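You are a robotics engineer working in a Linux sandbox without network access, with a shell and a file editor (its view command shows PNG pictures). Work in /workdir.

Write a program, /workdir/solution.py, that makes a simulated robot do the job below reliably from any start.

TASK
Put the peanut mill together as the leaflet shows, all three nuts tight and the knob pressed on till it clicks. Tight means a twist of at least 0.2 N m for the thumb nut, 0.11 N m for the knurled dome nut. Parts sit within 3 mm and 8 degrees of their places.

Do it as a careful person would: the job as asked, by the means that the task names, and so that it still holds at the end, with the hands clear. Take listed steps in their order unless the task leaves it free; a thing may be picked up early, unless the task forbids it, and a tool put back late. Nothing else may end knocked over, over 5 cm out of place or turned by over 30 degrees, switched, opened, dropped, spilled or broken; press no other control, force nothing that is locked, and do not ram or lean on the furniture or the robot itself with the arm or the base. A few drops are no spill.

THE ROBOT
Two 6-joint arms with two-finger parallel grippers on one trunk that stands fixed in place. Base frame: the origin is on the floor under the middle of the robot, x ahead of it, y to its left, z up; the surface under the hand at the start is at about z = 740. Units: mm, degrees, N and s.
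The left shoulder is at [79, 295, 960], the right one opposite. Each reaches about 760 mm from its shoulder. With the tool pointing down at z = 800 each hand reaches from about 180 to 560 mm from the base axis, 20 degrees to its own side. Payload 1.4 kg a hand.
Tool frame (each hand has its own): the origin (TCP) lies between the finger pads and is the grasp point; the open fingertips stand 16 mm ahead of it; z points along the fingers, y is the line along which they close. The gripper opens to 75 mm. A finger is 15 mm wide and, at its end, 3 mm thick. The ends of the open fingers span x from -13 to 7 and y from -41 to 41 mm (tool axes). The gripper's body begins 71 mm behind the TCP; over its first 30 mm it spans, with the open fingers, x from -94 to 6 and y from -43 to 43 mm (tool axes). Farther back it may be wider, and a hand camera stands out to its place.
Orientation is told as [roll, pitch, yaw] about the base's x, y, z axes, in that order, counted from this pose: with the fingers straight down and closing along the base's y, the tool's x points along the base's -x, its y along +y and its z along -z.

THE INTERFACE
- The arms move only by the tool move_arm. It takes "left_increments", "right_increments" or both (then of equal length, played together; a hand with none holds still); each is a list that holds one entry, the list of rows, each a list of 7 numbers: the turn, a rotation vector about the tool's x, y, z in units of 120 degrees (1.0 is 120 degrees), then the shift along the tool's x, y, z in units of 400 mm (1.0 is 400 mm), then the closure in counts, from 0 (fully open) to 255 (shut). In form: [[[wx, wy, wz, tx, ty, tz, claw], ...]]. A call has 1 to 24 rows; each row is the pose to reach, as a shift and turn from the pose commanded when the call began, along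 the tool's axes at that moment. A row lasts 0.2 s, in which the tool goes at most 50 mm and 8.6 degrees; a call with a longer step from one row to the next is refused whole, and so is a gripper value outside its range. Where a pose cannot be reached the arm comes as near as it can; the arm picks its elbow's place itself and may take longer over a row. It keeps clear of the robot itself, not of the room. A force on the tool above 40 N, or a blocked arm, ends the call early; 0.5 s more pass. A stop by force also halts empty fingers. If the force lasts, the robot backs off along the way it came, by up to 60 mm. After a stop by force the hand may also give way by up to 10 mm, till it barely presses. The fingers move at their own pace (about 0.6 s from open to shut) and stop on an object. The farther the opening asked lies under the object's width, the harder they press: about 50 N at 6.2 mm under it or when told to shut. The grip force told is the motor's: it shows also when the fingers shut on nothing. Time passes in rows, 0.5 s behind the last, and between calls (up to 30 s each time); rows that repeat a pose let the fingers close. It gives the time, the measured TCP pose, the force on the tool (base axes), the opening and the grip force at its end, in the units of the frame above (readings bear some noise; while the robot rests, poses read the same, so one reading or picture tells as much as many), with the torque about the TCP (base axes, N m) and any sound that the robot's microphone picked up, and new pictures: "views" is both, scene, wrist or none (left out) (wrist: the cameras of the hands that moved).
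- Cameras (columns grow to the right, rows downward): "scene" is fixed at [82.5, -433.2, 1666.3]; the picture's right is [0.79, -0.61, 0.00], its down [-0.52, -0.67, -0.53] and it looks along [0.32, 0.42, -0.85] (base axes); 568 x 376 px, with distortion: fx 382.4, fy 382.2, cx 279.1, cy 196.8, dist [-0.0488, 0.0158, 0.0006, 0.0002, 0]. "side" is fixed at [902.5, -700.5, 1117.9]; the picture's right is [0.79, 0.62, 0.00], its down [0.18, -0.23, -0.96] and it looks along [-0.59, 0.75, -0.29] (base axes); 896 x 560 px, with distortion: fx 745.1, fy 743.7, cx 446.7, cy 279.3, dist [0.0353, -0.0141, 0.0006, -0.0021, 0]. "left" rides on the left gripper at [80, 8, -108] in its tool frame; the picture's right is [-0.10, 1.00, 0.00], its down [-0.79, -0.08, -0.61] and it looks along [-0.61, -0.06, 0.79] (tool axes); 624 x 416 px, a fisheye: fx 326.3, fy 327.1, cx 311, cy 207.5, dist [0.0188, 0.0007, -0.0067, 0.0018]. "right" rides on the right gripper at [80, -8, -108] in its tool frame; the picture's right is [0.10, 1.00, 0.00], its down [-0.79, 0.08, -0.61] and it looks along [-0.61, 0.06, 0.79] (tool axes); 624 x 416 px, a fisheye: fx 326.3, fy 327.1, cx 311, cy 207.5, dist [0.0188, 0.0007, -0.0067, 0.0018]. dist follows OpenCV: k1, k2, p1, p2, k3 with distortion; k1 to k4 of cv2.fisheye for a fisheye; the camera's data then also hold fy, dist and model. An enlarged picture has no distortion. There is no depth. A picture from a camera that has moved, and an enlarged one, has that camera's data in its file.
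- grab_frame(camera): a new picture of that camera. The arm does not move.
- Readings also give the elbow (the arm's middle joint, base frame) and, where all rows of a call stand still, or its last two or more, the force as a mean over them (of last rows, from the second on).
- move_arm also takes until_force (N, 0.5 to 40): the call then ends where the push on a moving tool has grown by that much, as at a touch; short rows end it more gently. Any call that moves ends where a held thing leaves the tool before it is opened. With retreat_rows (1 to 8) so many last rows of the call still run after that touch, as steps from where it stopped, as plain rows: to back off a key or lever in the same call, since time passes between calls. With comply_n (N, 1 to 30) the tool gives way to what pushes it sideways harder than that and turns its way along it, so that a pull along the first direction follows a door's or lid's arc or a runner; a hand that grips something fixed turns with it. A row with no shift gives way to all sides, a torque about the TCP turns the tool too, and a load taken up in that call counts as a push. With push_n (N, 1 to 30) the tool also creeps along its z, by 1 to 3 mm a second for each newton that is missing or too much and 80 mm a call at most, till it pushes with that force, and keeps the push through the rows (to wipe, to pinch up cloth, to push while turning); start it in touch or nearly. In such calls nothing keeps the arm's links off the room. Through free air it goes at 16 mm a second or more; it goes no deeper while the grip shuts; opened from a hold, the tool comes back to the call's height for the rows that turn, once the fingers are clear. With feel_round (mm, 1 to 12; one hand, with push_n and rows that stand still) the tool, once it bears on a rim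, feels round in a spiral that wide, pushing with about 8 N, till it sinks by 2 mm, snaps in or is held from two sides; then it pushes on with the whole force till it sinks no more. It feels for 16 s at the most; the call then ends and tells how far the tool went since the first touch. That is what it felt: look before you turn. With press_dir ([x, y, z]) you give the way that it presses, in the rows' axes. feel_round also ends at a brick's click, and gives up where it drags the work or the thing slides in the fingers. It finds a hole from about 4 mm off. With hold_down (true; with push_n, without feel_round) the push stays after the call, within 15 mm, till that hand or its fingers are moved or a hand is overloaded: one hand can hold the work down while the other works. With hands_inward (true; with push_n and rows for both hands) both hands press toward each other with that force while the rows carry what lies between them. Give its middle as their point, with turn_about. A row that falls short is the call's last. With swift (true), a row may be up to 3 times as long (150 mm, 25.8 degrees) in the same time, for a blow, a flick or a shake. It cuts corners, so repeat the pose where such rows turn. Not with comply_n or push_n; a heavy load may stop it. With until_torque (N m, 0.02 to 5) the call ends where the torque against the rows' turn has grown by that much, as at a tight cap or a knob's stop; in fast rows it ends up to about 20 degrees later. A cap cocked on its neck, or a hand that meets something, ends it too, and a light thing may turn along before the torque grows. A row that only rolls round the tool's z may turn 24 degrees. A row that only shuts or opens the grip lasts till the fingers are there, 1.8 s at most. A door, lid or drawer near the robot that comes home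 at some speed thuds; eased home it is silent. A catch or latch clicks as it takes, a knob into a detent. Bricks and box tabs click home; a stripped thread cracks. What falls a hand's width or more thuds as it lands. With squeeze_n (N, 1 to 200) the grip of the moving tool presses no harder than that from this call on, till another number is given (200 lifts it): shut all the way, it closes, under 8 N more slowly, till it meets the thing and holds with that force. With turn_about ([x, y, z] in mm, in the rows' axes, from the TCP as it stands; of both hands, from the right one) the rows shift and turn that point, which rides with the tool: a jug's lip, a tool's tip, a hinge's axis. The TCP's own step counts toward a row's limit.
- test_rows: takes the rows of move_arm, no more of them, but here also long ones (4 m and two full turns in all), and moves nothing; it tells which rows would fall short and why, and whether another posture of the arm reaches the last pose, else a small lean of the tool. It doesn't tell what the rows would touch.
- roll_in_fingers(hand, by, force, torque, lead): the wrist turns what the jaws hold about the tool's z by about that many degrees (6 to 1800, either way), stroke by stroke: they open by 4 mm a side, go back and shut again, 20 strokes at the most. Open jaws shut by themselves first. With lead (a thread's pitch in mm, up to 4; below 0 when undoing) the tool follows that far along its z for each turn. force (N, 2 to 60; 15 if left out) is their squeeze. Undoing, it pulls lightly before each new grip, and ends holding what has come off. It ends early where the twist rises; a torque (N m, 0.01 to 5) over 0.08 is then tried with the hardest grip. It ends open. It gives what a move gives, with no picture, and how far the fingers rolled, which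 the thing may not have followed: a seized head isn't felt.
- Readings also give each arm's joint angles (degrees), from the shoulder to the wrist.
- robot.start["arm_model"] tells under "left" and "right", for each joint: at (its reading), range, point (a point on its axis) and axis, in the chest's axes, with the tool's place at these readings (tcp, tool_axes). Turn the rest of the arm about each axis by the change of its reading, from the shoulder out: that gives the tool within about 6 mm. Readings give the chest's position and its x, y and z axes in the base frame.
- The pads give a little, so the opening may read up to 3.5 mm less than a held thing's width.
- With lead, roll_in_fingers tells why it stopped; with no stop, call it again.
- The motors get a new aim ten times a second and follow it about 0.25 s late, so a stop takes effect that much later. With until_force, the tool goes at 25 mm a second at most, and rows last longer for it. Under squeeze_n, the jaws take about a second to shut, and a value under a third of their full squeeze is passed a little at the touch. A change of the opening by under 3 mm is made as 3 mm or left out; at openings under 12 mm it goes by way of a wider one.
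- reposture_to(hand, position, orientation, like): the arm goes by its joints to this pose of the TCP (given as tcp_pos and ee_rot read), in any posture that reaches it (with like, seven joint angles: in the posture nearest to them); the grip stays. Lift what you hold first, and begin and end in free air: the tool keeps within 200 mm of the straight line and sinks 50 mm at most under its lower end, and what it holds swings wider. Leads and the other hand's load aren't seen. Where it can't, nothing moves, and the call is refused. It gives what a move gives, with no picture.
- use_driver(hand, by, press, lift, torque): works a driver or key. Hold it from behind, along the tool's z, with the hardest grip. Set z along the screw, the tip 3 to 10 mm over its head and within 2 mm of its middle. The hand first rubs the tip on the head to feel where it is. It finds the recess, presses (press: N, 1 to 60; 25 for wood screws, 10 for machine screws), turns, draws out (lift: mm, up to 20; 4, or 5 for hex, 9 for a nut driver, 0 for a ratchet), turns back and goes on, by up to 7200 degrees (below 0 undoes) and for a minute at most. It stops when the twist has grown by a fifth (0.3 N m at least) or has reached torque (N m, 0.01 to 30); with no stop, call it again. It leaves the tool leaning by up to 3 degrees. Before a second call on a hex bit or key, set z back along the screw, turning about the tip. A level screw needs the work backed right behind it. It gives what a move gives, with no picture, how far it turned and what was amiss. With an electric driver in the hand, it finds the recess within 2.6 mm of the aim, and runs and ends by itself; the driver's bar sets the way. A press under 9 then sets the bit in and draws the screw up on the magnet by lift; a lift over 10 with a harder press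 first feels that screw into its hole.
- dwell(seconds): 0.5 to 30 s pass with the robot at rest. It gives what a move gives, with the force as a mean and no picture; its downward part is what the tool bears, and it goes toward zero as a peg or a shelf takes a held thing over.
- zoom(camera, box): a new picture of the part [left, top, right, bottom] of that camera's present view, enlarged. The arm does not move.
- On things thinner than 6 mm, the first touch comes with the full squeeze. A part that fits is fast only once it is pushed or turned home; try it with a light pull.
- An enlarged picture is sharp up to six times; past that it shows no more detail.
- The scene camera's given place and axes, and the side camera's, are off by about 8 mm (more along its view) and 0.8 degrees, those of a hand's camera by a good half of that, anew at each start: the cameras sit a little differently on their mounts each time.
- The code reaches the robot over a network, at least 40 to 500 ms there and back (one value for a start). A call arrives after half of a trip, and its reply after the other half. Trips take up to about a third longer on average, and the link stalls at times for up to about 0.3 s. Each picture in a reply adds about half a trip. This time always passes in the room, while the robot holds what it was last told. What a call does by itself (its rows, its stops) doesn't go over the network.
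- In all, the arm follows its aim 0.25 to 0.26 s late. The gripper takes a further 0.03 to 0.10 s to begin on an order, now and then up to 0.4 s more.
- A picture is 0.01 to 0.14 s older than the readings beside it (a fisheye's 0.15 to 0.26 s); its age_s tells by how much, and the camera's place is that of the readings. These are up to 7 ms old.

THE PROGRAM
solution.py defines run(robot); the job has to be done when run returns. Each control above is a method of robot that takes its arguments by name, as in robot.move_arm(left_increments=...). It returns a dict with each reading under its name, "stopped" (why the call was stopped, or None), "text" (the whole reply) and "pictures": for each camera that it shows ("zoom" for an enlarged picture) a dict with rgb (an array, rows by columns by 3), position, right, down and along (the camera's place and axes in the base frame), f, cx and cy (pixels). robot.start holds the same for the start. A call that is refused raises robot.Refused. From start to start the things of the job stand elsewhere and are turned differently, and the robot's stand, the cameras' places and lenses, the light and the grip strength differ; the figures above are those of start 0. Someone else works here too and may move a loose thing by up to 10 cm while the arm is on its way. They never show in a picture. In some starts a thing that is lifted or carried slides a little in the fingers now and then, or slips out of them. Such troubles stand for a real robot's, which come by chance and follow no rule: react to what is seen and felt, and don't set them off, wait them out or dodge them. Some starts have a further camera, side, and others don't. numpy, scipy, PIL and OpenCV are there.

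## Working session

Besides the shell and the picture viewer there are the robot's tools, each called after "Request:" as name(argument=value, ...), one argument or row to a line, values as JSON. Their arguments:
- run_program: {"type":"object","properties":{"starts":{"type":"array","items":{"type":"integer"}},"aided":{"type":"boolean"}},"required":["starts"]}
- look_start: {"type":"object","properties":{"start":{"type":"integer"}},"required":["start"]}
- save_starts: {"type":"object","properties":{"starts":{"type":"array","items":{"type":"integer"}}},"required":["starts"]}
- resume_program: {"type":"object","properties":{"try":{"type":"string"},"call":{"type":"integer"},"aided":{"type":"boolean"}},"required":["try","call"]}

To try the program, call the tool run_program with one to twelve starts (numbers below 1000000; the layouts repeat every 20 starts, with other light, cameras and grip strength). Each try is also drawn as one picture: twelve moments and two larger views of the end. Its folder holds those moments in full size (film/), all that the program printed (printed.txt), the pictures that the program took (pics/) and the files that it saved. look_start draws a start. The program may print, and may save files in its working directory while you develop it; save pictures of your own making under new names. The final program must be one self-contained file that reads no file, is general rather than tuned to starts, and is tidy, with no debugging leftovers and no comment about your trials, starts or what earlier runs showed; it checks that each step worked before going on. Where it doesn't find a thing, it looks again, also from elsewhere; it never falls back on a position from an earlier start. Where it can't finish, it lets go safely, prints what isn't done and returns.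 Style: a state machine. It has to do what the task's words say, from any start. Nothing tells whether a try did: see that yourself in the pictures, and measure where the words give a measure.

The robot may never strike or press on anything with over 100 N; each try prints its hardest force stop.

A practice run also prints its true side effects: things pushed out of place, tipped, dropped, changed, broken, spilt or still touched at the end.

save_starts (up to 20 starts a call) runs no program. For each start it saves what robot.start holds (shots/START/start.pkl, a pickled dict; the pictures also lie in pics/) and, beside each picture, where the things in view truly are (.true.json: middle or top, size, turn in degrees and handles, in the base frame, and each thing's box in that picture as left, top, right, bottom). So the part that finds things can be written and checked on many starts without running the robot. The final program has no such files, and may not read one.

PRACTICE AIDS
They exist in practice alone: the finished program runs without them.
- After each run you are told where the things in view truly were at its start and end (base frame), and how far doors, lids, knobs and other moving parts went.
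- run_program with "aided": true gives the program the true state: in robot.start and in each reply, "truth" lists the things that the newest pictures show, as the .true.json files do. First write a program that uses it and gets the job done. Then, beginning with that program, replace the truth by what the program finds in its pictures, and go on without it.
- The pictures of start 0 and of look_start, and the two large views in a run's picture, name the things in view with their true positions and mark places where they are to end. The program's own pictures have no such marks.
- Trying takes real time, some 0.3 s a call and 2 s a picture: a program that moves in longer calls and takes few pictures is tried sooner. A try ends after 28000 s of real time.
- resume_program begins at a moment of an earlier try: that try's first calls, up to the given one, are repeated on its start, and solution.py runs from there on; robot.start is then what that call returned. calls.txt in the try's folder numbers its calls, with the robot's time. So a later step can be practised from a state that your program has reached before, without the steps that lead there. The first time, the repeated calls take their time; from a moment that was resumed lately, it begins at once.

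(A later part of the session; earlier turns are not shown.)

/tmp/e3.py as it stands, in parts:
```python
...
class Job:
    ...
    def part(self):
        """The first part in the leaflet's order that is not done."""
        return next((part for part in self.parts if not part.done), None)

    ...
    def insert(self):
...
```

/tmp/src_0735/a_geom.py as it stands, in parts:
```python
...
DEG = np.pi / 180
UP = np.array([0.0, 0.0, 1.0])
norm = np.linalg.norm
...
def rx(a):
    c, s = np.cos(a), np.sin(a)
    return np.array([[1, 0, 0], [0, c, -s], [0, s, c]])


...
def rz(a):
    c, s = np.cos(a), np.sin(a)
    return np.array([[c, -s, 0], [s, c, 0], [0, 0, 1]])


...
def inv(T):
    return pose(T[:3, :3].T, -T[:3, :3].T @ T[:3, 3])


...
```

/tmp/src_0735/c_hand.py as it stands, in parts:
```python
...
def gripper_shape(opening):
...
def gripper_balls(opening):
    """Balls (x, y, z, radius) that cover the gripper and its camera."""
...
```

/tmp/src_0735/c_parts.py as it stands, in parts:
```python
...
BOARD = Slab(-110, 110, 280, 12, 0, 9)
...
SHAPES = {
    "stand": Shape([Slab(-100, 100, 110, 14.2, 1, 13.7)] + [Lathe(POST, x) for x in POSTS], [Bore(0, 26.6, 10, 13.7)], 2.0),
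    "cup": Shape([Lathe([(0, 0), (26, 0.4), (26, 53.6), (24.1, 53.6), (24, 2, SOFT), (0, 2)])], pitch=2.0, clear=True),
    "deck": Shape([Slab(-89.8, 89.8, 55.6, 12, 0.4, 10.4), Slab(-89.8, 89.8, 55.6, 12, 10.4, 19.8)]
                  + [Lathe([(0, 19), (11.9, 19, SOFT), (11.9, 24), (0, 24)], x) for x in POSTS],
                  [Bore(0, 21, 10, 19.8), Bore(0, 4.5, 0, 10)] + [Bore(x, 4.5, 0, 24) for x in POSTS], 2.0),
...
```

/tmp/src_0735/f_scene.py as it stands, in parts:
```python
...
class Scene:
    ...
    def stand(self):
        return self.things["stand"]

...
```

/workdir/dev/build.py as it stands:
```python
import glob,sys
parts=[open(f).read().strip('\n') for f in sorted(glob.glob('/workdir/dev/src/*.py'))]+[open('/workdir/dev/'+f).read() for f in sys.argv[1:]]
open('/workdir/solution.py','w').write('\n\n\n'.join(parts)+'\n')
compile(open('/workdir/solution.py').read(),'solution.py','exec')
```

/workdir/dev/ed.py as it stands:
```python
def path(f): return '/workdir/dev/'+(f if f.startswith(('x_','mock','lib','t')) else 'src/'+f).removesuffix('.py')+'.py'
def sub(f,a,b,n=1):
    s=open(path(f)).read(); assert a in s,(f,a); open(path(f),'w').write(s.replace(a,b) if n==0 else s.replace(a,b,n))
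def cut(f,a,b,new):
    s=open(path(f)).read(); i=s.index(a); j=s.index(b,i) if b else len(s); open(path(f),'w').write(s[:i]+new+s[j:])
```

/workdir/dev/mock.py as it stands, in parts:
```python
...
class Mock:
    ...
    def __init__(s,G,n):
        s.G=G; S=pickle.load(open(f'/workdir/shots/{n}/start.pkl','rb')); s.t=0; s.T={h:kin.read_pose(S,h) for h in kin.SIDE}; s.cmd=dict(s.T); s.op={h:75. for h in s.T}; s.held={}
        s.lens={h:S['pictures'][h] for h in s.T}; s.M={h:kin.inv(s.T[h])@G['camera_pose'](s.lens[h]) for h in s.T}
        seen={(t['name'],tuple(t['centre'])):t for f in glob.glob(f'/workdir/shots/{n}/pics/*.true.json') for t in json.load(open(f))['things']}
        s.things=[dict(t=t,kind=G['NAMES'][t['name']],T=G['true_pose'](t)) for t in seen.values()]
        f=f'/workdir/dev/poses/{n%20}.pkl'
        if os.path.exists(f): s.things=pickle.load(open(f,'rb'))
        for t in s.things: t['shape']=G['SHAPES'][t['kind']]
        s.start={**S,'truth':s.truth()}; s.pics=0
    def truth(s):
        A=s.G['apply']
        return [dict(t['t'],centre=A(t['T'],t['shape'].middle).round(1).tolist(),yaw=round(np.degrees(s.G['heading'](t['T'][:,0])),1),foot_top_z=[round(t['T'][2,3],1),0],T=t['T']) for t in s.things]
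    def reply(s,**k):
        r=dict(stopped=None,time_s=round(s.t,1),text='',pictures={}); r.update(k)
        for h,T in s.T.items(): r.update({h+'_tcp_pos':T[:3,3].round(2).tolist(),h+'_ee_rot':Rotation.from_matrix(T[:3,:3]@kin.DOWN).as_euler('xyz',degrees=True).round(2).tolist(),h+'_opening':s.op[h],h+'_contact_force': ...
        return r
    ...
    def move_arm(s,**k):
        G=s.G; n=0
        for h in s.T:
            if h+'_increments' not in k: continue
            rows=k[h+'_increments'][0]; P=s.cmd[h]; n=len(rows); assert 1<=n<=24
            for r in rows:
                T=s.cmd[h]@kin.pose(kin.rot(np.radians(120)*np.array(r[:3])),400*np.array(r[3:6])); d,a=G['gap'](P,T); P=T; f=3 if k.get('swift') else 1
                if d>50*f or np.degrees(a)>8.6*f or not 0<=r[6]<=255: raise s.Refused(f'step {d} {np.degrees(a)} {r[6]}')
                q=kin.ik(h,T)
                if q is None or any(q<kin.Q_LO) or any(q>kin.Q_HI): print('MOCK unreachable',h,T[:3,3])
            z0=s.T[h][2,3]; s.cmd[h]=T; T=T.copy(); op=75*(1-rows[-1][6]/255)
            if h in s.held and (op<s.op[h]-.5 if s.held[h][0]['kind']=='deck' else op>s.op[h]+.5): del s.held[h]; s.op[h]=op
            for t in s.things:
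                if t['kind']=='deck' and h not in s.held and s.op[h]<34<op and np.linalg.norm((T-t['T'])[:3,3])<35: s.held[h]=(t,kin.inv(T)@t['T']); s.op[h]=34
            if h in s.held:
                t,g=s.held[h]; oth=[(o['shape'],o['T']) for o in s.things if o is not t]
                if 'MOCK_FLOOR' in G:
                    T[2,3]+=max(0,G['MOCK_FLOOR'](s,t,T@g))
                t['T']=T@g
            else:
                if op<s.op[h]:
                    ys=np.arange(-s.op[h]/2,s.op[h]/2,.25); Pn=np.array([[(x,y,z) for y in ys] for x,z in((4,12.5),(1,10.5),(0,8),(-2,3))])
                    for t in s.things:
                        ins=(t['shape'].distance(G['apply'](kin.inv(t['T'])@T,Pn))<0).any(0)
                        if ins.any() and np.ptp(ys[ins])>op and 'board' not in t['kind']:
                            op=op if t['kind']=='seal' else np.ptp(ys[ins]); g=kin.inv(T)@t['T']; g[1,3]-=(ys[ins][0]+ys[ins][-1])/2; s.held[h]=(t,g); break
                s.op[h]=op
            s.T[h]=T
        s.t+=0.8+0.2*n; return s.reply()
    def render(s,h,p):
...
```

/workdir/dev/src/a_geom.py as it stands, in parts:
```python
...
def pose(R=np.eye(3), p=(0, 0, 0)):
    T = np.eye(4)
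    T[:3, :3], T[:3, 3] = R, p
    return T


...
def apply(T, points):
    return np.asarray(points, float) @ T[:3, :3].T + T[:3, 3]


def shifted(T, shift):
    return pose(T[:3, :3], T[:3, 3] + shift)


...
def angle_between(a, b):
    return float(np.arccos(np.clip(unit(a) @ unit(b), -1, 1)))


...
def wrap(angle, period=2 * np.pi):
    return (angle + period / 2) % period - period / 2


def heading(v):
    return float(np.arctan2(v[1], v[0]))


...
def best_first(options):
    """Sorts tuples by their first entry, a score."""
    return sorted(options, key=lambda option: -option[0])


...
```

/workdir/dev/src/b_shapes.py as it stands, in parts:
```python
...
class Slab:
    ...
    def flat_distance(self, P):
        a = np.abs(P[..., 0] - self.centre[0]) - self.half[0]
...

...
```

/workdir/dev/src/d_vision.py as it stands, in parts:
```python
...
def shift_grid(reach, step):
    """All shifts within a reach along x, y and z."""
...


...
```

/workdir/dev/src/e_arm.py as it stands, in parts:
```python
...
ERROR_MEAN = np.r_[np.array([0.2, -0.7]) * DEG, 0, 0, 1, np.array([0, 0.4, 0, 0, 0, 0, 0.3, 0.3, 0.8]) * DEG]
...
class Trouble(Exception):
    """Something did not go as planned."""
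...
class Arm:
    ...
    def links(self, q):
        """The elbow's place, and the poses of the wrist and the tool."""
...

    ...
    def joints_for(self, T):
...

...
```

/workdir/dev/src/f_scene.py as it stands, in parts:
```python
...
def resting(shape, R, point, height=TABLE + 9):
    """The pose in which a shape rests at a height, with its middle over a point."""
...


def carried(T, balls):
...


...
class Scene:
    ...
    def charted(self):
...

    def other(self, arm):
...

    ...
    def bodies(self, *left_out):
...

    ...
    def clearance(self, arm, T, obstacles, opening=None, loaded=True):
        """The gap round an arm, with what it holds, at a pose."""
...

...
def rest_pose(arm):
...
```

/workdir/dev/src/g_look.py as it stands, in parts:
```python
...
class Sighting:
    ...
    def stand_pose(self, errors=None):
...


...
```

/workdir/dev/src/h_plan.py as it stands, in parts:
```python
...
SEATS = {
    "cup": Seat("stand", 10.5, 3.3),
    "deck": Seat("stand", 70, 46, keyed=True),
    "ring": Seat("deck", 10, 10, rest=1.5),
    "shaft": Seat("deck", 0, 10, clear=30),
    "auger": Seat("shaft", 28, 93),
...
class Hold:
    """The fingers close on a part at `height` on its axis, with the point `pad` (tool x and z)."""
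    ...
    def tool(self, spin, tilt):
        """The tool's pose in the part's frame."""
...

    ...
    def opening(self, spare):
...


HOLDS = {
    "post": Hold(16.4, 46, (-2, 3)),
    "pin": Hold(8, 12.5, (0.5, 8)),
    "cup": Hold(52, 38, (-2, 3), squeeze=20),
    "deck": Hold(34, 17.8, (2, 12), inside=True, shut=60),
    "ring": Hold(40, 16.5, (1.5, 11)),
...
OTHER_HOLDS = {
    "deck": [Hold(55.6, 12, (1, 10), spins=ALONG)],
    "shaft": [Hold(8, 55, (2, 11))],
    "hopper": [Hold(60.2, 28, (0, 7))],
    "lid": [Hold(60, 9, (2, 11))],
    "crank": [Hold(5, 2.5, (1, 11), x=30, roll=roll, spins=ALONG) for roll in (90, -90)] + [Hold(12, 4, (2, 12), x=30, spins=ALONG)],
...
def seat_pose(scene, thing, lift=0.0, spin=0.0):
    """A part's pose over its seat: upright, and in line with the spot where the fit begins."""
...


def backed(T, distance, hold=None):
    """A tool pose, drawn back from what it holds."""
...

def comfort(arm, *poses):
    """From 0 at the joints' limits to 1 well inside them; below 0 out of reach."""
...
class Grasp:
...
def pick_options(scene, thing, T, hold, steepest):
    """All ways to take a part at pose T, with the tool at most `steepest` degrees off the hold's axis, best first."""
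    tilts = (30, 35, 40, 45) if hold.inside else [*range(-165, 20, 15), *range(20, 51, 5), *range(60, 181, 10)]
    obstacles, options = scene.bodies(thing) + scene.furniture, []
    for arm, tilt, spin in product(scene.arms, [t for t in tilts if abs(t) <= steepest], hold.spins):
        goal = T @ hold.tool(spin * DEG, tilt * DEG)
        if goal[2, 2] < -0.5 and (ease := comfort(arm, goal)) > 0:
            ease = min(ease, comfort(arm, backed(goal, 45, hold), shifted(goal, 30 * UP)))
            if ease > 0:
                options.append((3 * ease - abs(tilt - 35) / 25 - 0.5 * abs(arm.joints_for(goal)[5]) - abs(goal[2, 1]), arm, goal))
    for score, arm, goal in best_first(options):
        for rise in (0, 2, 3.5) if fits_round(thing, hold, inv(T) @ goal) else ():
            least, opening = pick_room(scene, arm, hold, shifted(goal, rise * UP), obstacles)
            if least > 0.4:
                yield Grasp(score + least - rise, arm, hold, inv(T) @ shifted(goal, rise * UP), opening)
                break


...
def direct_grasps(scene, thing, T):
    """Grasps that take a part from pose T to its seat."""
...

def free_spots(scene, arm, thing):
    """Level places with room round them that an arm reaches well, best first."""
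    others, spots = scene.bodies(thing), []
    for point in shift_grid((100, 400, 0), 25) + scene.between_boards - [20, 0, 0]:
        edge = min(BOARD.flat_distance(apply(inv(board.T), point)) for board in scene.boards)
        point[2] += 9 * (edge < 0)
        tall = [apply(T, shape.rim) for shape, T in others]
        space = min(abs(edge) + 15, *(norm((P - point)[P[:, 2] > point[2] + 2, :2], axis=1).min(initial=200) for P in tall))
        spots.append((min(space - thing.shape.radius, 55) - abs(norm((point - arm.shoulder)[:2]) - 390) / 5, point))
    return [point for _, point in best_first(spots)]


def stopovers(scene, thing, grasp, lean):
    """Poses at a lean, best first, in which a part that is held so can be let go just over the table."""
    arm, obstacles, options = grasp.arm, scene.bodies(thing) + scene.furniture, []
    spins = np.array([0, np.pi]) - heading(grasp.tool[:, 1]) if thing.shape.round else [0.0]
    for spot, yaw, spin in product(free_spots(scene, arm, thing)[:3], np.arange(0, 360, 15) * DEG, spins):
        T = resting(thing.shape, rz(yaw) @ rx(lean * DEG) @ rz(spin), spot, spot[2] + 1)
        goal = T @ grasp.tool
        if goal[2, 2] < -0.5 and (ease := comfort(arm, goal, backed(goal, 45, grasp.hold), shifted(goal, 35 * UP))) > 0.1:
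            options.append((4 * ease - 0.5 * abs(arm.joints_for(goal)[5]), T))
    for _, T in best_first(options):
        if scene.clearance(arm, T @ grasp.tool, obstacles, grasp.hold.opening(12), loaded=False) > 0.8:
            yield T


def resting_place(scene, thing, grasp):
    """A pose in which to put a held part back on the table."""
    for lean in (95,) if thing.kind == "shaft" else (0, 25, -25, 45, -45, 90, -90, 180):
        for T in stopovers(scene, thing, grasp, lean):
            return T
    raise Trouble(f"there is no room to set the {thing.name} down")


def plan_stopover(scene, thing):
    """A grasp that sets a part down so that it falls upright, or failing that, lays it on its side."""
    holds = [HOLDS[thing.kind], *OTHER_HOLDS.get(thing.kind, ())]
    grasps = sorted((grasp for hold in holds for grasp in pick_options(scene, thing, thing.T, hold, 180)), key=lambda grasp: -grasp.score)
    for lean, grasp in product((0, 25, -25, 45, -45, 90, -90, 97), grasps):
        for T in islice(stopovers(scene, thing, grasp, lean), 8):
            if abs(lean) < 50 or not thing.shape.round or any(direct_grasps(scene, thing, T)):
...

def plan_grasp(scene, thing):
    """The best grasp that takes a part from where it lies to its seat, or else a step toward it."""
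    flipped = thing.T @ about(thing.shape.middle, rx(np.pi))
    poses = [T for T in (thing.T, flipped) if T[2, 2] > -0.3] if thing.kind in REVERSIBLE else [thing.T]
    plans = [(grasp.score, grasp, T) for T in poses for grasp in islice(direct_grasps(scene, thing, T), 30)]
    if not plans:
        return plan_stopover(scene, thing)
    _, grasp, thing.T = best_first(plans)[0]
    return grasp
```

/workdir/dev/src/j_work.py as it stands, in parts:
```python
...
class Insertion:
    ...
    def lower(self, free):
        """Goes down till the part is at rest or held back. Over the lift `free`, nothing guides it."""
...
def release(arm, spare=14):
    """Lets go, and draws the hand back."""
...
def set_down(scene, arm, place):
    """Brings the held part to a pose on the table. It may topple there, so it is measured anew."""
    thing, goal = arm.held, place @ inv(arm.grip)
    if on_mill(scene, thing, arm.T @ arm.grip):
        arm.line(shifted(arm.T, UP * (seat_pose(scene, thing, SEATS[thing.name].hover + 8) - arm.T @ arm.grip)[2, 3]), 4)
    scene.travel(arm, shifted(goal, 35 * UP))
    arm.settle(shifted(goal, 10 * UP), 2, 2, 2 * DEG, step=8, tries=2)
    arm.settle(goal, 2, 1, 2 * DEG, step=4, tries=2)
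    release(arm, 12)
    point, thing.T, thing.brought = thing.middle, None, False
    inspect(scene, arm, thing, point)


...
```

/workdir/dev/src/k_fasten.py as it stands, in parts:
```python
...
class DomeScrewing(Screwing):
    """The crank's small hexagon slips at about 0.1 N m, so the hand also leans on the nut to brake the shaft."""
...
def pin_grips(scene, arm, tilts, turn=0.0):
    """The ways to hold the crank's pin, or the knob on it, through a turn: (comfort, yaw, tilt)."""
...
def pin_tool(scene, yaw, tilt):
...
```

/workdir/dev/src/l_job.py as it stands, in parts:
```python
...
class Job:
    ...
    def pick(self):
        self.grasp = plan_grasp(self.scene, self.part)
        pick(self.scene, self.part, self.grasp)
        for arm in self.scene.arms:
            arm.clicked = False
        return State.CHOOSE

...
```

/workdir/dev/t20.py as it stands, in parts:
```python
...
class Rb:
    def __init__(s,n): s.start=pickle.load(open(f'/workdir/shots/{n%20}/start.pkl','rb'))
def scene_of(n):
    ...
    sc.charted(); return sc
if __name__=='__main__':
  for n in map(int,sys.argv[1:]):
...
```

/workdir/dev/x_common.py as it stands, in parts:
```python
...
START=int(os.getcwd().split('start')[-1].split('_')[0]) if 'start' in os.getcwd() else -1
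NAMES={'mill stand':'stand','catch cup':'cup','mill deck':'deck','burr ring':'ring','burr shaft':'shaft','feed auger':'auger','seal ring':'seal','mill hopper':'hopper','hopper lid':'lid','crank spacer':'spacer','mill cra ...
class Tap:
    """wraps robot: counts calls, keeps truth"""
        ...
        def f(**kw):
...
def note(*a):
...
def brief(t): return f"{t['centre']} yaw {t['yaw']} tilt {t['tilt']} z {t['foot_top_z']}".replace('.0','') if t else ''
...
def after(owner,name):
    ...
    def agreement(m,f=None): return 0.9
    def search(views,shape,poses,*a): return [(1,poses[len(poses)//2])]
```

```bash
cd /workdir/dev && cat > /tmp/e4.py <<'E'
import sys; sys.path.insert(0,'/workdir/dev')
from ed import *
cut('h_plan','def free_spots','def plan_grasp','''def free_spots(scene, arm, thing):
    """The three best level places with room round them that an arm reaches well."""
    rims, spots = np.vstack([apply(T, shape.rim) for shape, T in scene.bodies(thing)]), []
    for point in shift_grid((100, 400, 0), 25) + scene.between_boards - [20, 0, 0]:
        edge = min(BOARD.flat_distance(apply(inv(board.T), point)) for board in scene.boards)
        point[2] += 9 * (edge < 0)
        over = (rims - point)[rims[:, 2] > point[2] + 2]
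        space = min(abs(edge) + 15, (norm(over[:, :2], axis=1) - over[:, 2] / 2).min())
        spots.append((min(space - thing.shape.radius, 55) - abs(norm((point - arm.shoulder)[:2]) - 390) / 5, point))
    return [point for _, point in best_first(spots)[:3]]


def stopovers(scene, thing, grasp, spots, lean):
    """Poses at a lean, best first, in which a part that is held so can be let go just over the table."""
    arm, obstacles, options = grasp.arm, scene.bodies(thing) + scene.furniture, []
    for spin in np.array([0, np.pi]) - heading(grasp.tool[:, 1]) if thing.shape.round else [0.0]:
        T = resting(thing.shape, rx(lean * DEG) @ rz(spin), np.zeros(3), 1.0)
        fingers = carried(T @ grasp.tool, gripper_balls(round(grasp.hold.opening(8))))
        drop = max(1.2 - (fingers[:, 2] - fingers[:, 3]).min(), 0)
        for spot, yaw in product(spots, np.arange(0, 360, 15) * DEG) if drop < 3 else ():
            place = pose(rz(yaw), spot + drop * UP) @ T
            goal = place @ grasp.tool
            if (ease := comfort(arm, goal, backed(goal, 45, grasp.hold), shifted(goal, 35 * UP))) > 0.1:
                options.append((4 * ease - 0.5 * abs(arm.joints_for(goal)[5]) - drop, place))
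    for _, place in best_first(options):
        if scene.clearance(arm, place @ grasp.tool, obstacles, grasp.hold.opening(8), loaded=False) > 0.8:
            yield place


def resting_place(scene, thing, grasp):
    """A pose in which to put a held part back on the table."""
    spots = free_spots(scene, grasp.arm, thing)
    for lean in (95, 75, 55) if thing.kind == "shaft" else (0, 25, -25, 45, -45, 90, -90, 180):
        for place in stopovers(scene, thing, grasp, spots, lean):
            return place
    raise Trouble(f"there is no room to set the {thing.name} down")


def plan_stopover(scene, thing):
    """A grasp that sets a part down so that it falls upright, or failing that, lays it on its side."""
    spots = {arm: free_spots(scene, arm, thing) for arm in scene.arms}
    grasps = best_first((grasp.score, grasp) for hold in (HOLDS[thing.kind], *OTHER_HOLDS.get(thing.kind, ()))
                        for grasp in pick_options(scene, thing, thing.T, hold, 180))
    leans = [0, 25, -25, 45, -45] + [90, -90, 97] * int(thing.shape.round or thing.T[2, 2] < -0.5)
    for lean, (_, grasp) in product(leans, grasps):
        for place in islice(stopovers(scene, thing, grasp, spots[grasp.arm], lean), 8):
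            if abs(lean) < 50 or not thing.shape.round or any(direct_grasps(scene, thing, place)):
                grasp.stopover = place
                return grasp
    raise Trouble(f"no hand can take the {thing.name}")


''')
sub('j_work','''    release(arm, 12)
    point, thing.T''','''    release(arm, 8)
    point, thing.T''')
E
python3 /tmp/e4.py; (python3 t20.py 20 > /tmp/a 2>&1 & python3 t20.py 33 > /tmp/b 2>&1; wait; cat /tmp/a /tmp/b)
cat > x_log.py <<'E'
import zlib
_run=run; STOP=globals().get('STOP'); SAVE=globals().get('SAVE',0)
def tr(t): return brief(TAP.truth.get(t.name))
def att(T): return f"lean {angle_between(T[:3,2],UP)/DEG:.0f} yaw {heading(T[:,0])/DEG:.0f}"
def pack(v):
    p=dict(v.picture); p['rgb']=cv2.imencode('.jpg',p['rgb'],[1,95])[1]
    return dict(pic=p,T=v.frame.T,mount=v.mount,masked=not v.hands,hands=[([k for k in range(80) if k in OPEN and gripper_shape(k) is h][0],f.T) for h,f in v.hands])
OPEN=set()
@after(globals(),'snap')
def _(r,sc,*a,**k): OPEN.update(round(x.opening) for x in sc.arms); r.T0=r.frame.T.copy()
def dump(name,views,**k):
    V=[dict(pack(v),T=v.T0) for v in views]
    pickle.dump(dict(views=V,truth=TAP.truth,things={n:t.T for n,t in JOB.scene.things.items()},**k),open(f'{TAP.n:04d}_{name}.pkl','wb'))
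def save():
    sc=JOB.scene; g=JOB.grasp
    pickle.dump(dict(n=TAP.n,truth=TAP.truth,things={n:{k:v for k,v in vars(t).items() if k!='shape'} for n,t in sc.things.items()},
      arms=[{k:(v.name if isinstance(v,Thing) else vars(v) if isinstance(v,Hold) else v) for k,v in vars(a).items() if k not in('robot','reply','lens')} for a in sc.arms],lens=[{**a.lens,'rgb':None} for a in sc.arms],
      job=(JOB.calibrated,JOB.positioned,JOB.aligned),grasp=g and {**vars(g),'arm':g.arm.name,'hold':vars(g.hold)}),open(f'state_{TAP.n}.pkl','wb'))
for _s in State:
    if _s.name in('DONE','CHOOSE'): continue
    def _w(self,f=getattr(Job,_s.name.lower()),n=_s.name):
        if STOP and STOP(self,n): raise SystemExit
        note('==',n,self.part and self.part.name,'t',round(TAP.time),'cpu',round(time.process_time())); save()
        try: return f(self)
        except self.troubles as e: note('TROUBLE',e); print(TAP.n,end=' '); raise
    setattr(Job,_s.name.lower(),_w)
@after(globals(),'survey')
def _(r,sc,a,*x): dump('survey_'+a.name,r.views)
@after(globals(),'measure')
def _(r,views,kind,point,others):
    m=apply(r[1],SHAPES[kind].middle); c=[t for t in TAP.truth.values() if NAMES.get(t['name'])==kind]; t=min(c,key=lambda t:norm(t['centre']-m),default=None)
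    note('measure',kind,round(r[0],2),m.round(),att(r[1]),'|',brief(t)); dump('measure_'+kind,views,kind=kind,point=point,result=r)
@after(globals(),'plan_grasp')
def _(g,sc,t): note('plan',t.name,g.arm.name,'score',round(g.score,1),'open',g.opening,'tilt',round(angle_between(g.tool[:3,2],-UP)/DEG),'q',(g.arm.joints_for(t.T@g.tool)/DEG).round(),'rest',g.rest,'' if g.stopover is None else 'STOPOVER '+att(g.stopover))
@after(globals(),'locate_stand')
def _(r,sc,*a,**k): note('stand',round(agreement(TAP.matches),2),sc.stand.T[:2,3],att(sc.stand.T),'|',tr(sc.stand))
@after(Sighting,'__init__')
def _(r,s,*a): note('sighting',round(s.agreement,2),s.stand_pose()[:3,3])
@after(globals(),'grip_on')
def _(r,a,h,n,*x):
    if not x: note('grip',n,a.opening)
@after(Job,'fasten')
def _(r,j): t=[p for p in j.parts if p.done][-1]; note('DONE',t.name,tr(t))
def load(robot,run,n):
    S=pickle.load(open(f'/workdir/runs/{run}/state_{n}.pkl','rb')); TAP.n=n; TAP.truth={**S['truth'],**TAP.truth}
    TAP.start={**robot.start,'pictures':{h:{**l,'rgb':np.zeros((416,624,3),np.uint8)} for h,l in zip(('left','right'),S['lens'])}}
    job=Job(TAP); sc=job.scene; job.calibrated,job.positioned,job.aligned=S['job']
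    for name,d in S['things'].items(): vars(sc.things[name]).update(d)
    for a,d in zip(sc.arms,S['arms']): vars(a).update(d); a.held=a.held and sc.things[a.held]; a.hold=a.hold and Hold(**a.hold)
    if g:=S['grasp']: job.grasp=Grasp(**{**g,'arm':sc.arms[g['arm']=='right'],'hold':Hold(**g['hold'])})
    if sc.boards[1].T is not None: sc.charted()
    if MOCK: robot.adopt(sc,S['truth'])
    return job
def run(robot):
    global JOB
    try:
        Tap(robot); R=globals().get('RESUME',{}).get(START); JOB=load(robot,*R) if R else Job(TAP); JOB.run()
    except SystemExit: pass
    except Exception: print(''.join(traceback.format_exc().splitlines(True)[-7:]))
    print('calls',TAP.n,'cpu',round(time.process_time()))
if MOCK:
    ERROR_MEAN[:]=0
    def _near(kind,p): return min([t['T'] for t in TAP.r.things if t['kind']==kind],key=lambda T:norm(T[:3,3]-p))
    def calibrate_camera(*a): pass
    def calibrate_arms(arms,S): return _near('stand',0)
    def stand_near(v,p,r): return 0.5,_near('stand',0)
    def information(*a): return np.eye(6)
    def find_board(v,b,s): b.T=_near(b.name,0)
    def suspects(sc,c,t): return [apply(_near(t.kind,[500,300*(1 if 'left' in t.name else -1),740]),t.shape.middle)]
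    def recognise(v,kind,p,*a): return [(0.5,_near(kind,p))]
    def search(views,shape,poses,*a,**k):
        T=poses[len(poses)//2]; return [(1,_near('crank',0) if shape is SHAPES['crank'] and len(poses)>50 else T)]
E
python3 - <<'E'
import sys; sys.path.insert(0,'/workdir/dev')
from ed import *
cut('mock',"        f=f'/workdir/dev/poses","        for t in s.things: t['shape']","""        f=f'/tmp/gt{n%20+20}.pkl'; s.inv={v:k for k,v in G['NAMES'].items()}
        if os.path.exists(f): s.things=[s.thing(k,T) for k,T in pickle.load(open(f,'rb')).items()]
""")
sub('mock',"shots/{n}/","shots/{n%20}/",0)
sub('mock',"    def truth(s):","""    def thing(s,k,T):
        kind=k if k in s.inv else k.split()[-1]; return dict(t=dict(name=s.inv[kind],tilt=0),kind=kind,T=T,shape=s.G['SHAPES'][kind])
    def adopt(s,sc,truth):
        s.things=[s.thing(k,t.T) for k,t in sc.things.items() if t.T is not None]
        for a in sc.arms:
            T=a.T; a.errors=0*a.errors; a.bias=np.eye(4); a.trim[:]=0; a.mount=a.told_mount=s.M[a.name]; a.read=a.command=s.T[a.name]=s.cmd[a.name]=T; s.op[a.name]=a.opening
            if a.held: s.things.append(s.thing(a.held.name,T@a.grip)); s.held[a.name]=(s.things[-1],a.grip)
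    def truth(s):""")
sub('mock',"s.t+=0.8+0.2*n; return s.reply()","s.t+=0.8+0.2*n; return s.reply(stopped='torque' if k.get('until_torque',0)>0.13 else None,text='snap' if G['JOB'].part and G['JOB'].part.name=='knob' and G['JOB'].part.fitted else '')")
sub('x_common',"    def search(views,shape,poses,*a): return [(1,poses[len(poses)//2])]\n","")
E
python3 build.py x_common.py x_log.py; (timeout 570 python3 mock.py 25 > /tmp/a 2>&1 & timeout 570 python3 mock.py 33 > /tmp/b 2>&1; wait; tail -20 /tmp/a /tmp/b 2>/dev/null || (tail -n 20 /tmp/a; tail -n 20 /tmp/b))
```

```text
20 [410. -15.] cup l11 t25|deck l10 t35|ring l10 t35|shaft l11 t35|auger r10 t50|seal l9 t35|hopper r11 t35|ft nut l10 t20|ht nut l5 t90|lid l10 t45|spacer l8 t45|crank r5 t90 o10 STOP45|crank r8 t30|dome r8 t30|knob r10 t35
33 [410.   6.] cup l10 t25|deck l10 t35|ring l10 t20|shaft l11 t35|auger l4 t70 o10|seal l9 t35|hopper r11 t35|ft nut l4 t45|ht nut l7 t30|lid r11 t30|spacer l9 t50|crank r9 t35|dome r-1 t150 STOP97|dome r5 t80 o10|knob r10 t35
283 POSITION: the stand cannot be brought within reach
399 POSITION: the stand cannot be brought within reach
515 POSITION: the stand cannot be brought within reach
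631 POSITION: the stand cannot be brought within reach
747 POSITION: the stand cannot be brought within reach
863 POSITION: the stand cannot be brought within reach
979 POSITION: the stand cannot be brought within reach
1095 POSITION: the stand cannot be brought within reach
Not done: cup, deck, ring, shaft, auger, seal, hopper, left nut, right nut, lid, spacer, crank, dome, knob, lining up the crank
calls 1096 cpu 27
mock 25 sim 2145 pics 126 cpu 26
286 POSITION: the stand cannot be brought within reach
402 POSITION: the stand cannot be brought within reach
518 POSITION: the stand cannot be brought within reach
634 POSITION: the stand cannot be brought within reach
750 POSITION: the stand cannot be brought within reach
866 POSITION: the stand cannot be brought within reach
982 POSITION: the stand cannot be brought within reach
1098 POSITION: the stand cannot be brought within reach
Not done: cup, deck, ring, shaft, auger, seal, hopper, left nut, right nut, lid, spacer, crank, dome, knob, lining up the crank
calls 1099 cpu 28
mock 33 sim 2108 pics 126 cpu 28
```

```bash
cd /workdir/dev && python3 - <<'E'
import sys; sys.path.insert(0,'/workdir/dev')
from ed import *
sub('mock',"                t['T']=T@g\n","""                if t['kind']=='stand':
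                    e=np.array([75*np.sign(kin.inv(g)[0,3]),0,0]); p=G['apply'](T@g,e)*[1,1,0]+[0,0,740]; o=G['apply'](t['T'],-e); u=G['unit'](p-o)
                    t['T']=kin.pose(G['rz'](G['heading'](u*e[0])),p-75*u); s.held[h]=(t,kin.inv(T)@t['T'])
                else: t['T']=T@g
""")
E
(timeout 570 python3 mock.py 25 > /tmp/a 2>&1 & timeout 570 python3 mock.py 33 > /tmp/b 2>&1; wait; tail -n 14 /tmp/a; tail -n 14 /tmp/b)
```

```text
453 FASTEN: the fingers did not close on the left nut
468 FASTEN: the fingers did not close on the left nut
484 FASTEN: the fingers did not close on the left nut
499 FASTEN: the fingers did not close on the left nut
515 FASTEN: the fingers did not close on the left nut
530 FASTEN: the fingers did not close on the left nut
546 FASTEN: the fingers did not close on the left nut
561 FASTEN: the fingers did not close on the left nut
Not done: left nut, right nut, lid, spacer, crank, dome, knob, lining up the crank
calls 565 cpu 31
mock 25 sim 928 pics 136 cpu 31
423 PICK: the fingers did not close on the left nut
465 PICK: the fingers did not close on the left nut
508 PICK: the fingers did not close on the left nut
551 PICK: the fingers did not close on the left nut
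593 PICK: the fingers did not close on the left nut
636 PICK: the fingers did not close on the left nut
678 PICK: the fingers did not close on the left nut
721 PICK: the fingers did not close on the left nut
Not done: left nut, right nut, lid, spacer, crank, dome, knob, lining up the crank
calls 725 cpu 46
mock 33 sim 1145 pics 191 cpu 46
```

```bash
cd /tmp/mock; grep -B6 -m1 TROUBLE start25/calls.log | cut -c1-200; grep -B12 -m1 TROUBLE start33/calls.log | cut -c1-200
```

```text
448 717.6 l spin>regrip>swing 10 swift=True [437.91, 53.3, 867.46] [-0.0, -26.0, 27.27] F [0.0, 0.0, 0.0] M [0, 0, 0] 41.0 0  
449 718.8 l regrip>grip_on>jaws 2 squeeze_n=14 [437.91, 53.3, 867.46] [-0.0, -26.0, 27.27] F [0.0, 0.0, 0.0] M [0, 0, 0] 26.0 30  
450 723.4 l run>spin>swing 19 until_torque=0.12 [439.69, 60.08, 864.08] [-0.58, -25.59, -92.45] F [0.0, 0.0, 0.0] M [0, 0, 0] 26.0 30  
451 724.6 l spin>regrip>jaws 2 squeeze_n=200 [439.69, 60.08, 864.08] [-0.58, -25.59, -92.45] F [0.0, 0.0, 0.0] M [0, 0, 0] 41.0 0  
452 727.4 l spin>regrip>swing 10 swift=True [437.91, 53.3, 867.04] [-0.0, -26.0, 27.27] F [0.0, 0.0, 0.0] M [0, 0, 0] 41.0 0  
453 728.6 l regrip>grip_on>jaws 2 squeeze_n=14 [437.91, 53.3, 867.04] [-0.0, -26.0, 27.27] F [0.0, 0.0, 0.0] M [0, 0, 0] 6.0 30  
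# 453 TROUBLE the fingers did not close on the left nut
# 416 seated hopper True 0.9 [0. 0. 0.] [0. 0.] [410, 6.5, 857] yaw 90 tilt 0 z [831.7, 0]
# 416 == FASTEN hopper t 678 cpu 25
# 416 DONE hopper [410, 6.5, 857] yaw 90 tilt 0 z [831.7, 0]
# 416 == PICK left nut t 678 cpu 25
# 416 plan left nut left score 4.4 open 43 tilt 45 q [ -6.  25. 130.  28.  -6.   4.] rest 8 
417 683.0 r pick>travel>sweep 17 [340.0, -370.0, 980.0] [-0.0, -20.0, 0.0] F [0.0, 0.0, 0.0] M [0, 0, 0] 72.2 0  
418 684.2 l pick>pick>jaws 2 squeeze_n=200 [321.15, 118.79, 954.9] [-0.0, -48.0, -55.0] F [0.0, 0.0, 0.0] M [0, 0, 0] 45.0 0  
419 687.4 l pick>travel>sweep 12 [294.8, 292.62, 808.84] [6.11, 3.64, -9.29] F [0.0, 0.0, 0.0] M [0, 0, 0] 45.0 0  
# 420 close left nut 0.9 [293.3  299.08 751.59] [293.3, 299.1, 744.9] yaw -88.4 tilt 0 z [739.3, 0]
421 689.8 l pick>settle>line 5 [293.76, 295.27, 786.01] [6.11, 3.64, -9.29] F [0.0, 0.0, 0.0] M [0, 0, 0] 45.0 0  
422 691.8 l pick>settle>line 6 [292.77, 297.81, 764.18] [6.11, 3.64, -9.29] F [0.0, 0.0, 0.0] M [0, 0, 0] 45.0 0  
423 693.0 l pick>grip_on>jaws 2 squeeze_n=200.0 [292.77, 297.81, 764.18] [6.11, 3.64, -9.29] F [0.0, 0.0, 0.0] M [0, 0, 0] 0.0 0  
# 423 TROUBLE the fingers did not close on the left nut
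```

```bash
cd /workdir/dev && python3 - <<'E'
import sys; sys.path.insert(0,'/workdir/dev')
from ed import *
sub('mock',"((4,12.5),(1,10.5),(0,8),(-2,3))","((6,15),(3,15),(0,15),(4,12.5),(1,10.5),(4,8),(-3,10),(0,8),(-2,3),(-5,5),(2,3))")
sub('h_plan','def plan_grasp(scene, thing):','def plan_grasp(scene, thing, attempt=0):')
sub('h_plan','or else a step toward it."""','or else a step toward it.\n\n    Each further attempt gets another one.\n    """')
sub('h_plan','best_first(plans)[0]','best_first(plans)[4 * attempt % len(plans)]')
sub('l_job','plan_grasp(self.scene, self.part)','plan_grasp(self.scene, self.part, self.attempt)')
sub('x_log',"def _(g,sc,t): note('plan'","def _(g,sc,t,*x): note('plan'")
E
python3 build.py x_common.py x_log.py; (timeout 570 python3 mock.py 25 20 > /tmp/a 2>&1 & timeout 570 python3 mock.py 33 22 > /tmp/b 2>&1; wait; uniq -f1 /tmp/a | tail -n 24; uniq -f1 /tmp/b| tail -n 24)
```

```text
457 FASTEN: the fingers did not close on the left nut
Not done: left nut, right nut, lid, spacer, crank, dome, knob, lining up the crank
calls 569 cpu 31
mock 25 sim 938 pics 136 cpu 31
331 INSERT: no free way for the right arm
518 FASTEN: the fingers did not close on the left nut
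Not done: left nut, right nut, lid, spacer, crank, dome, knob, lining up the crank
calls 630 cpu 71
mock 20 sim 1074 pics 143 cpu 40
464 FASTEN: the fingers did not close on the left nut
Not done: left nut, right nut, lid, spacer, crank, dome, knob, lining up the crank
calls 576 cpu 36
mock 33 sim 975 pics 136 cpu 36
466 FASTEN: the fingers did not close on the left nut
Not done: left nut, right nut, lid, spacer, crank, dome, knob, lining up the crank
calls 578 cpu 68
mock 22 sim 959 pics 136 cpu 32
```

```bash
cd /workdir/dev && grep -B8 -A8 -m1 TROUBLE /tmp/mock/start20/calls.log | cut -c1-170; python3 - <<'E'
import sys; sys.path.insert(0,'/workdir/dev')
from ed import *
sub('mock',"                else: t['T']=T@g\n","""                elif not any(f.kind==t['kind'] and G['gap'](f.T,t['T'])[0]<20 for f in G['JOB'].scene.mill): t['T']=T@g
                elif t['kind'] in('crank','knob'):
                    c=[x for x in s.things if x['kind']=='crank'][0]; p=G['apply'](T@g,[68.3*(t is c),0,0]); M=G['about'](c['T'][:3,3],G['rz'](G['heading'](p-c['T'][:3,3])-G['heading'](c['T'][:,0])))
                    for x in {id(x):x for x in(c,t)}.values(): x['T']=M@x['T']
                    s.held[h]=(t,kin.inv(T)@t['T'])
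""")
E
(timeout 570 python3 mock.py 25 20 > /tmp/a 2>&1 & timeout 570 python3 mock.py 33 22 > /tmp/b 2>&1; wait; uniq -f1 /tmp/a | tail -n 24; uniq -f1 /tmp/b| tail -n 24)
```

```text
326 521.4 r pick>grip_on>jaws 2 squeeze_n=200.0 [323.66, 295.57, 770.79] [0.0, -50.0, 74.58] F [0.0, 0.0, 0.0] M [0, 0, 0] 20.0 30  
# 326 grip auger 20.0
327 523.8 r pick>pick>line 8 [323.66, 295.57, 802.79] [0.0, -50.0, 74.58] F [0.0, 0.0, 0.0] M [0, 0, 0] 20.0 30  
# 327 == INSERT auger t 524 cpu 48
328 527.6 l look_from>travel>sweep 15 [418.51, 121.94, 981.14] [-0.0, -23.0, -96.99] F [0.0, 0.0, 0.0] M [0, 0, 0] 19.999999999999996 0  
329 528.8 l glance>look_from>jaws 2 squeeze_n=200 [418.51, 121.94, 981.14] [-0.0, -23.0, -96.99] F [0.0, 0.0, 0.0] M [0, 0, 0] 75.0 0  
330 529.8 r hover>locate_stand>glance seconds=0.5 [323.66, 295.57, 802.79] [0.0, -50.0, 74.58] F [0.0, 0.0, 0.0] M [0, 0, 0] 20.0 30  
# 331 stand 0.9 [410.   -15.06] lean 0 yaw 90 | [410, -15.1, 798.5] yaw 90 tilt 0 z [740, 0]
# 331 TROUBLE no free way for the right arm
# 331 == RECOVER auger t 530 cpu 49
332 531.6 r _w>recover>relax 2 [323.66, 295.57, 802.79] [0.0, -50.0, 74.58] F [0.0, 0.0, 0.0] M [0, 0, 0] 20.0 30  
# 332 == INSERT auger t 532 cpu 49
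333 532.6 r hover>locate_stand>glance seconds=0.5 [323.66, 295.57, 802.79] [0.0, -50.0, 74.58] F [0.0, 0.0, 0.0] M [0, 0, 0] 20.0 30  
# 334 stand 0.9 [410.   -15.06] lean 0 yaw 90 | [410, -15.1, 798.5] yaw 90 tilt 0 z [740, 0]
# 334 TROUBLE no free way for the right arm
# 334 == RECOVER auger t 533 cpu 50
335 534.4 r _w>recover>relax 2 [323.66, 295.57, 802.79] [0.0, -50.0, 74.58] F [0.0, 0.0, 0.0] M [0, 0, 0] 20.0 30  
925 FASTEN: the fingers did not close on the dome
Not done: dome, knob, lining up the crank
calls 1150 cpu 68
mock 25 sim 2082 pics 222 cpu 68
331 INSERT: no free way for the right arm
578 INSERT: the right camera finds no place to look from
893 FASTEN: there is no room to turn the dome
Not done: dome, knob, lining up the crank
calls 1030 cpu 143
mock 20 sim 1874 pics 221 cpu 76
545 INSERT: the right camera finds no place to look from
861 FASTEN: there is no room to turn the dome
Not done: dome, knob, lining up the crank
calls 998 cpu 73
mock 33 sim 1835 pics 215 cpu 74
973 FASTEN: the fingers did not close on the dome
Not done: dome, knob, lining up the crank
calls 1198 cpu 141
mock 22 sim 2132 pics 225 cpu 69
```

```bash
cd /tmp/mock; grep -B22 -m1 "TROUBLE there" start33/calls.log | cut -c1-170 | sed 's/F \[.*M \[0, 0, 0\]//'; grep -B5 -m1 TROUBLE start25/calls.log | cut -c1-200| sed 's/F \[.*M \[0, 0, 0\]//'
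```

```text
# 841 gauge sta.90 cup.90 dec.90 rin.90 sha.90 aug.90 sea.90 hop.90 nut.90 nut.90 lid.90 spa.90 cra.90 dom.90 bias [-0.  0.  0.] 0.0
842 1545.6 r take_pin>settle>line 8 [346.98, 44.1, 928.56] [-0.0, -45.0, -20.0]  30.0 0  
843 1546.8 r take_pin>grip_on>jaws 2 squeeze_n=200.0 [346.98, 44.1, 928.56] [-0.0, -45.0, -20.0]  7.5 30  
# 843 grip crank's handle 7.5
844 1552.4 r tighten_dome>turn_crank>follow 24 [372.92, -56.96, 928.56] [0.0, -45.0, 70.78]  7.5 30  
845 1555.0 r tighten_dome>turn_crank>follow 9 [410.53, -66.91, 928.56] [0.0, -45.0, 101.56]  7.5 30  
846 1556.2 r turn_crank>settle>line 2 [410.53, -66.91, 928.56] [0.0, -45.0, 101.56]  7.5 30  
847 1557.4 r turn_crank>release>relax 2 [410.53, -66.91, 928.56] [0.0, -45.0, 101.56]  7.5 30  
848 1558.6 r turn_crank>release>jaws 2 squeeze_n=200 [410.53, -66.91, 928.56] [0.0, -45.0, 101.56]  26.0 0  
849 1561.0 r turn_crank>release>line 8 [417.61, -101.55, 963.92] [0.0, -45.0, 101.56]  26.0 0  
850 1563.8 l look_from>travel>sweep 10 [306.51, 82.12, 1022.24] [0.0, -40.0, -40.0]  75.0 0  
851 1566.8 r look_from>travel>sweep 11 [313.45, -117.05, 1038.02] [-0.0, -40.0, 55.0]  26.0 0  
852 1568.0 r find_crank>look_from>jaws 2 squeeze_n=200 [313.45, -117.05, 1038.02] [-0.0, -40.0, 55.0]  75.0 0  
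# 854 gauge sta.90 cup.90 dec.90 rin.90 sha.90 aug.90 sea.90 hop.90 nut.90 nut.90 lid.90 spa.90 cra.90 dom.90 bias [-0. -0.  0.] 0.0
855 1572.0 r park>travel>sweep 10 [339.98, -370.0, 980.0] [-0.0, -20.0, -0.0]  75.0 0  
856 1574.8 l park>travel>sweep 10 [340.0, 370.0, 980.0] [-0.0, -20.0, 0.0]  75.0 0  
857 1576.0 r tighten_dome>take_pin>jaws 2 squeeze_n=200 [339.98, -370.0, 980.0] [-0.0, -20.0, -0.0]  30.0 0  
858 1579.8 r take_pin>travel>sweep 15 [409.47, -102.0, 957.0] [0.0, -50.0, 90.0]  30.0 0  
# 859 gauge sta.90 cup.90 dec.90 rin.90 sha.90 aug.90 sea.90 hop.90 nut.90 nut.90 lid.90 spa.90 cra.90 dom.90 bias [0. 0. 0.] 0.0
860 1582.8 r take_pin>settle>line 8 [409.47, -67.53, 928.08] [0.0, -50.0, 90.0]  30.0 0  
861 1584.0 r take_pin>grip_on>jaws 2 squeeze_n=200.0 [409.47, -67.53, 928.08] [0.0, -50.0, 90.0]  7.5 30  
# 861 grip crank's handle 7.5
# 861 TROUBLE there is no room to turn the dome
921 1668.4 r regrip>grip_on>jaws 2 squeeze_n=14 [440.06, -24.69, 941.8] [0.0, -32.0, 76.3]  24.0 30  
922 1671.8 r run>spin>swing 13 until_torque=0.12 [435.78, -20.05, 940.54] [-0.18, -31.79, -3.59]  24.0 30  
923 1673.0 r spin>regrip>jaws 2 squeeze_n=200 [435.78, -20.05, 940.54] [-0.18, -31.79, -3.59]  38.4 0  
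924 1675.4 r spin>regrip>swing 8 swift=True [440.06, -24.69, 941.58] [0.0, -32.0, 76.3]  38.4 0  
925 1676.6 r regrip>grip_on>jaws 2 squeeze_n=14 [440.06, -24.69, 941.58] [0.0, -32.0, 76.3]  4.25 30  
# 925 TROUBLE the fingers did not close on the dome
```

```bash
cd /workdir/dev && python3 - <<'E'
import sys; sys.path.insert(0,'/workdir/dev')
from ed import *
sub('mock',"                    for t in s.things:\n                        ins=","                    for t in sorted(s.things,key=lambda t:t['kind'] in('shaft','stand')):\n                        ins=")
sub('h_plan',"options.append((3 * ease - abs(tilt - 35) / 25 - 0.5 * abs(arm.joints_for(goal)[5]) - abs(goal[2, 1]), arm, goal))",
"""across = max(-arm.side * goal[1, 3] - 50, 0)
                awkward = abs(tilt - 35) / 25 + 0.5 * abs(arm.joints_for(goal)[5]) + abs(goal[2, 1]) + across / 30
                options.append((3 * ease - awkward, arm, goal))""")
E
cat > t21.py <<'E'
from t20 import *
sc=scene_of(25)
def put(a,T): a.read=a.command=a.links(a.joints_for(T))[2]
def build(x,y,yaw=0,upto='dome'):
    sc.stand.T=pose(rz(np.pi/2+yaw*DEG),[x,y,740])
    for k in SEATS: t=sc.things[k]; t.fitted=False
    for k in SEATS:
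        t=sc.things[k]; t.lift=SEATS[k].loose*(k==upto); t.T=seat_pose(sc,t,t.lift); t.fitted=True
        if k==upto: break
    for a in sc.arms: put(a,rest_pose(a)); a.opening=75
if __name__=='__main__':
 for x,y in product((400,425,450,490),(-90,-45,-15,15)):
  out=[]
  for h in sc.arms:
    build(x,y); sc.things['crank'].T=seat_pose(sc,sc.things['crank'],0,(h.side<0)*np.pi); G=list(pin_grips(sc,h,(40,50,60,70,80))); R=[]
    G=[g for g in G if abs(wrap(g[1]+h.side*np.pi/2))<45*DEG and round(g[1]/DEG)%20==0]
    for e,yaw,tilt in G:
        put(h,pin_tool(sc,yaw,tilt)); h.opening=8; S=DomeScrewing(sc,sc.other(h),sc.things['dome']); R.append((S.score,f'grip e{e:.1f} y{yaw/DEG:.0f} t{tilt/DEG:.0f} -> {S.score:.1f} t{S.tilt/DEG:.0f} {S.first/DEG:.0f}..{S.last/DEG:.0f}'))
    out.append(f"{h.name[0]} {sum(r[0]>0 for r in R)}/{len(R)} "+(best_first(R)[0][1] if R else ''))
  print(x,y,' | '.join(out),flush=True)
E
timeout 570 python3 t21.py
```

```text
400 -90 l 7/15 grip e0.4 y-100 t70 -> 4.4 t32 82..-18 | r 4/10 grip e0.4 y60 t70 -> 2.7 t40 1..-99
400 -45 l 6/14 grip e0.3 y-100 t70 -> 4.3 t32 87..-13 | r 5/12 grip e0.4 y60 t70 -> 3.5 t32 -5..-85
400 -15 l 6/14 grip e0.3 y-100 t70 -> 3.9 t32 90..-10 | r 6/13 grip e0.4 y60 t70 -> 3.5 t32 -3..-83
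400 15 l 6/13 grip e0.2 y-100 t70 -> 3.5 t32 83..3 | r 7/14 grip e0.4 y60 t70 -> 3.9 t32 10..-90
425 -90 l 6/14 grip e0.4 y-100 t70 -> 4.4 t32 80..-20 | r 4/10 grip e0.6 y60 t70 -> 2.4 t40 -7..-87
425 -45 l 6/14 grip e0.3 y-100 t70 -> 3.9 t32 85..-15 | r 6/13 grip e0.5 y60 t70 -> 3.0 t40 7..-93
425 -15 l 6/14 grip e0.3 y-100 t70 -> 3.5 t32 78..-2 | r 7/14 grip e0.5 y60 t70 -> 3.5 t32 -1..-81
425 15 l 7/14 grip e0.2 y-100 t70 -> 3.5 t32 81..1 | r 7/14 grip e0.5 y60 t70 -> 3.5 t32 2..-78
450 -90 l 6/14 grip e0.4 y-100 t70 -> 3.9 t32 78..-22 | r 4/9 grip e0.7 y60 t70 -> 2.2 t40 -5..-85
450 -45 l 6/14 grip e0.3 y-100 t70 -> 3.5 t32 73..-7 | r 5/12 grip e0.7 y60 t70 -> 2.6 t32 -11..-71
450 -15 l 6/14 grip e0.3 y-100 t70 -> 3.5 t32 76..-4 | r 6/13 grip e0.7 y60 t70 -> 3.0 t40 11..-89
450 15 l 5/13 grip e0.2 y-100 t60 -> 3.0 t40 89..-11 | r 7/14 grip e0.7 y60 t70 -> 3.5 t32 4..-76
490 -90 l 6/13 grip e0.4 y-100 t70 -> 3.5 t32 66..-14 | r 4/9 grip e0.7 y60 t70 -> 0.9 t40 -12..-72
490 -45 l 6/13 grip e0.3 y-100 t70 -> 3.0 t32 71..-9 | r 5/10 grip e0.9 y60 t70 -> 2.2 t40 1..-79
490 -15 l 5/12 grip e0.2 y-100 t60 -> 2.7 t40 84..-16 | r 5/10 grip e0.9 y60 t70 -> 2.4 t40 4..-76
490 15 l 4/10 grip e0.5 y-80 t70 -> 2.4 t40 76..-4 | r 6/12 grip e0.7 y60 t80 -> 2.7 t40 16..-84
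```

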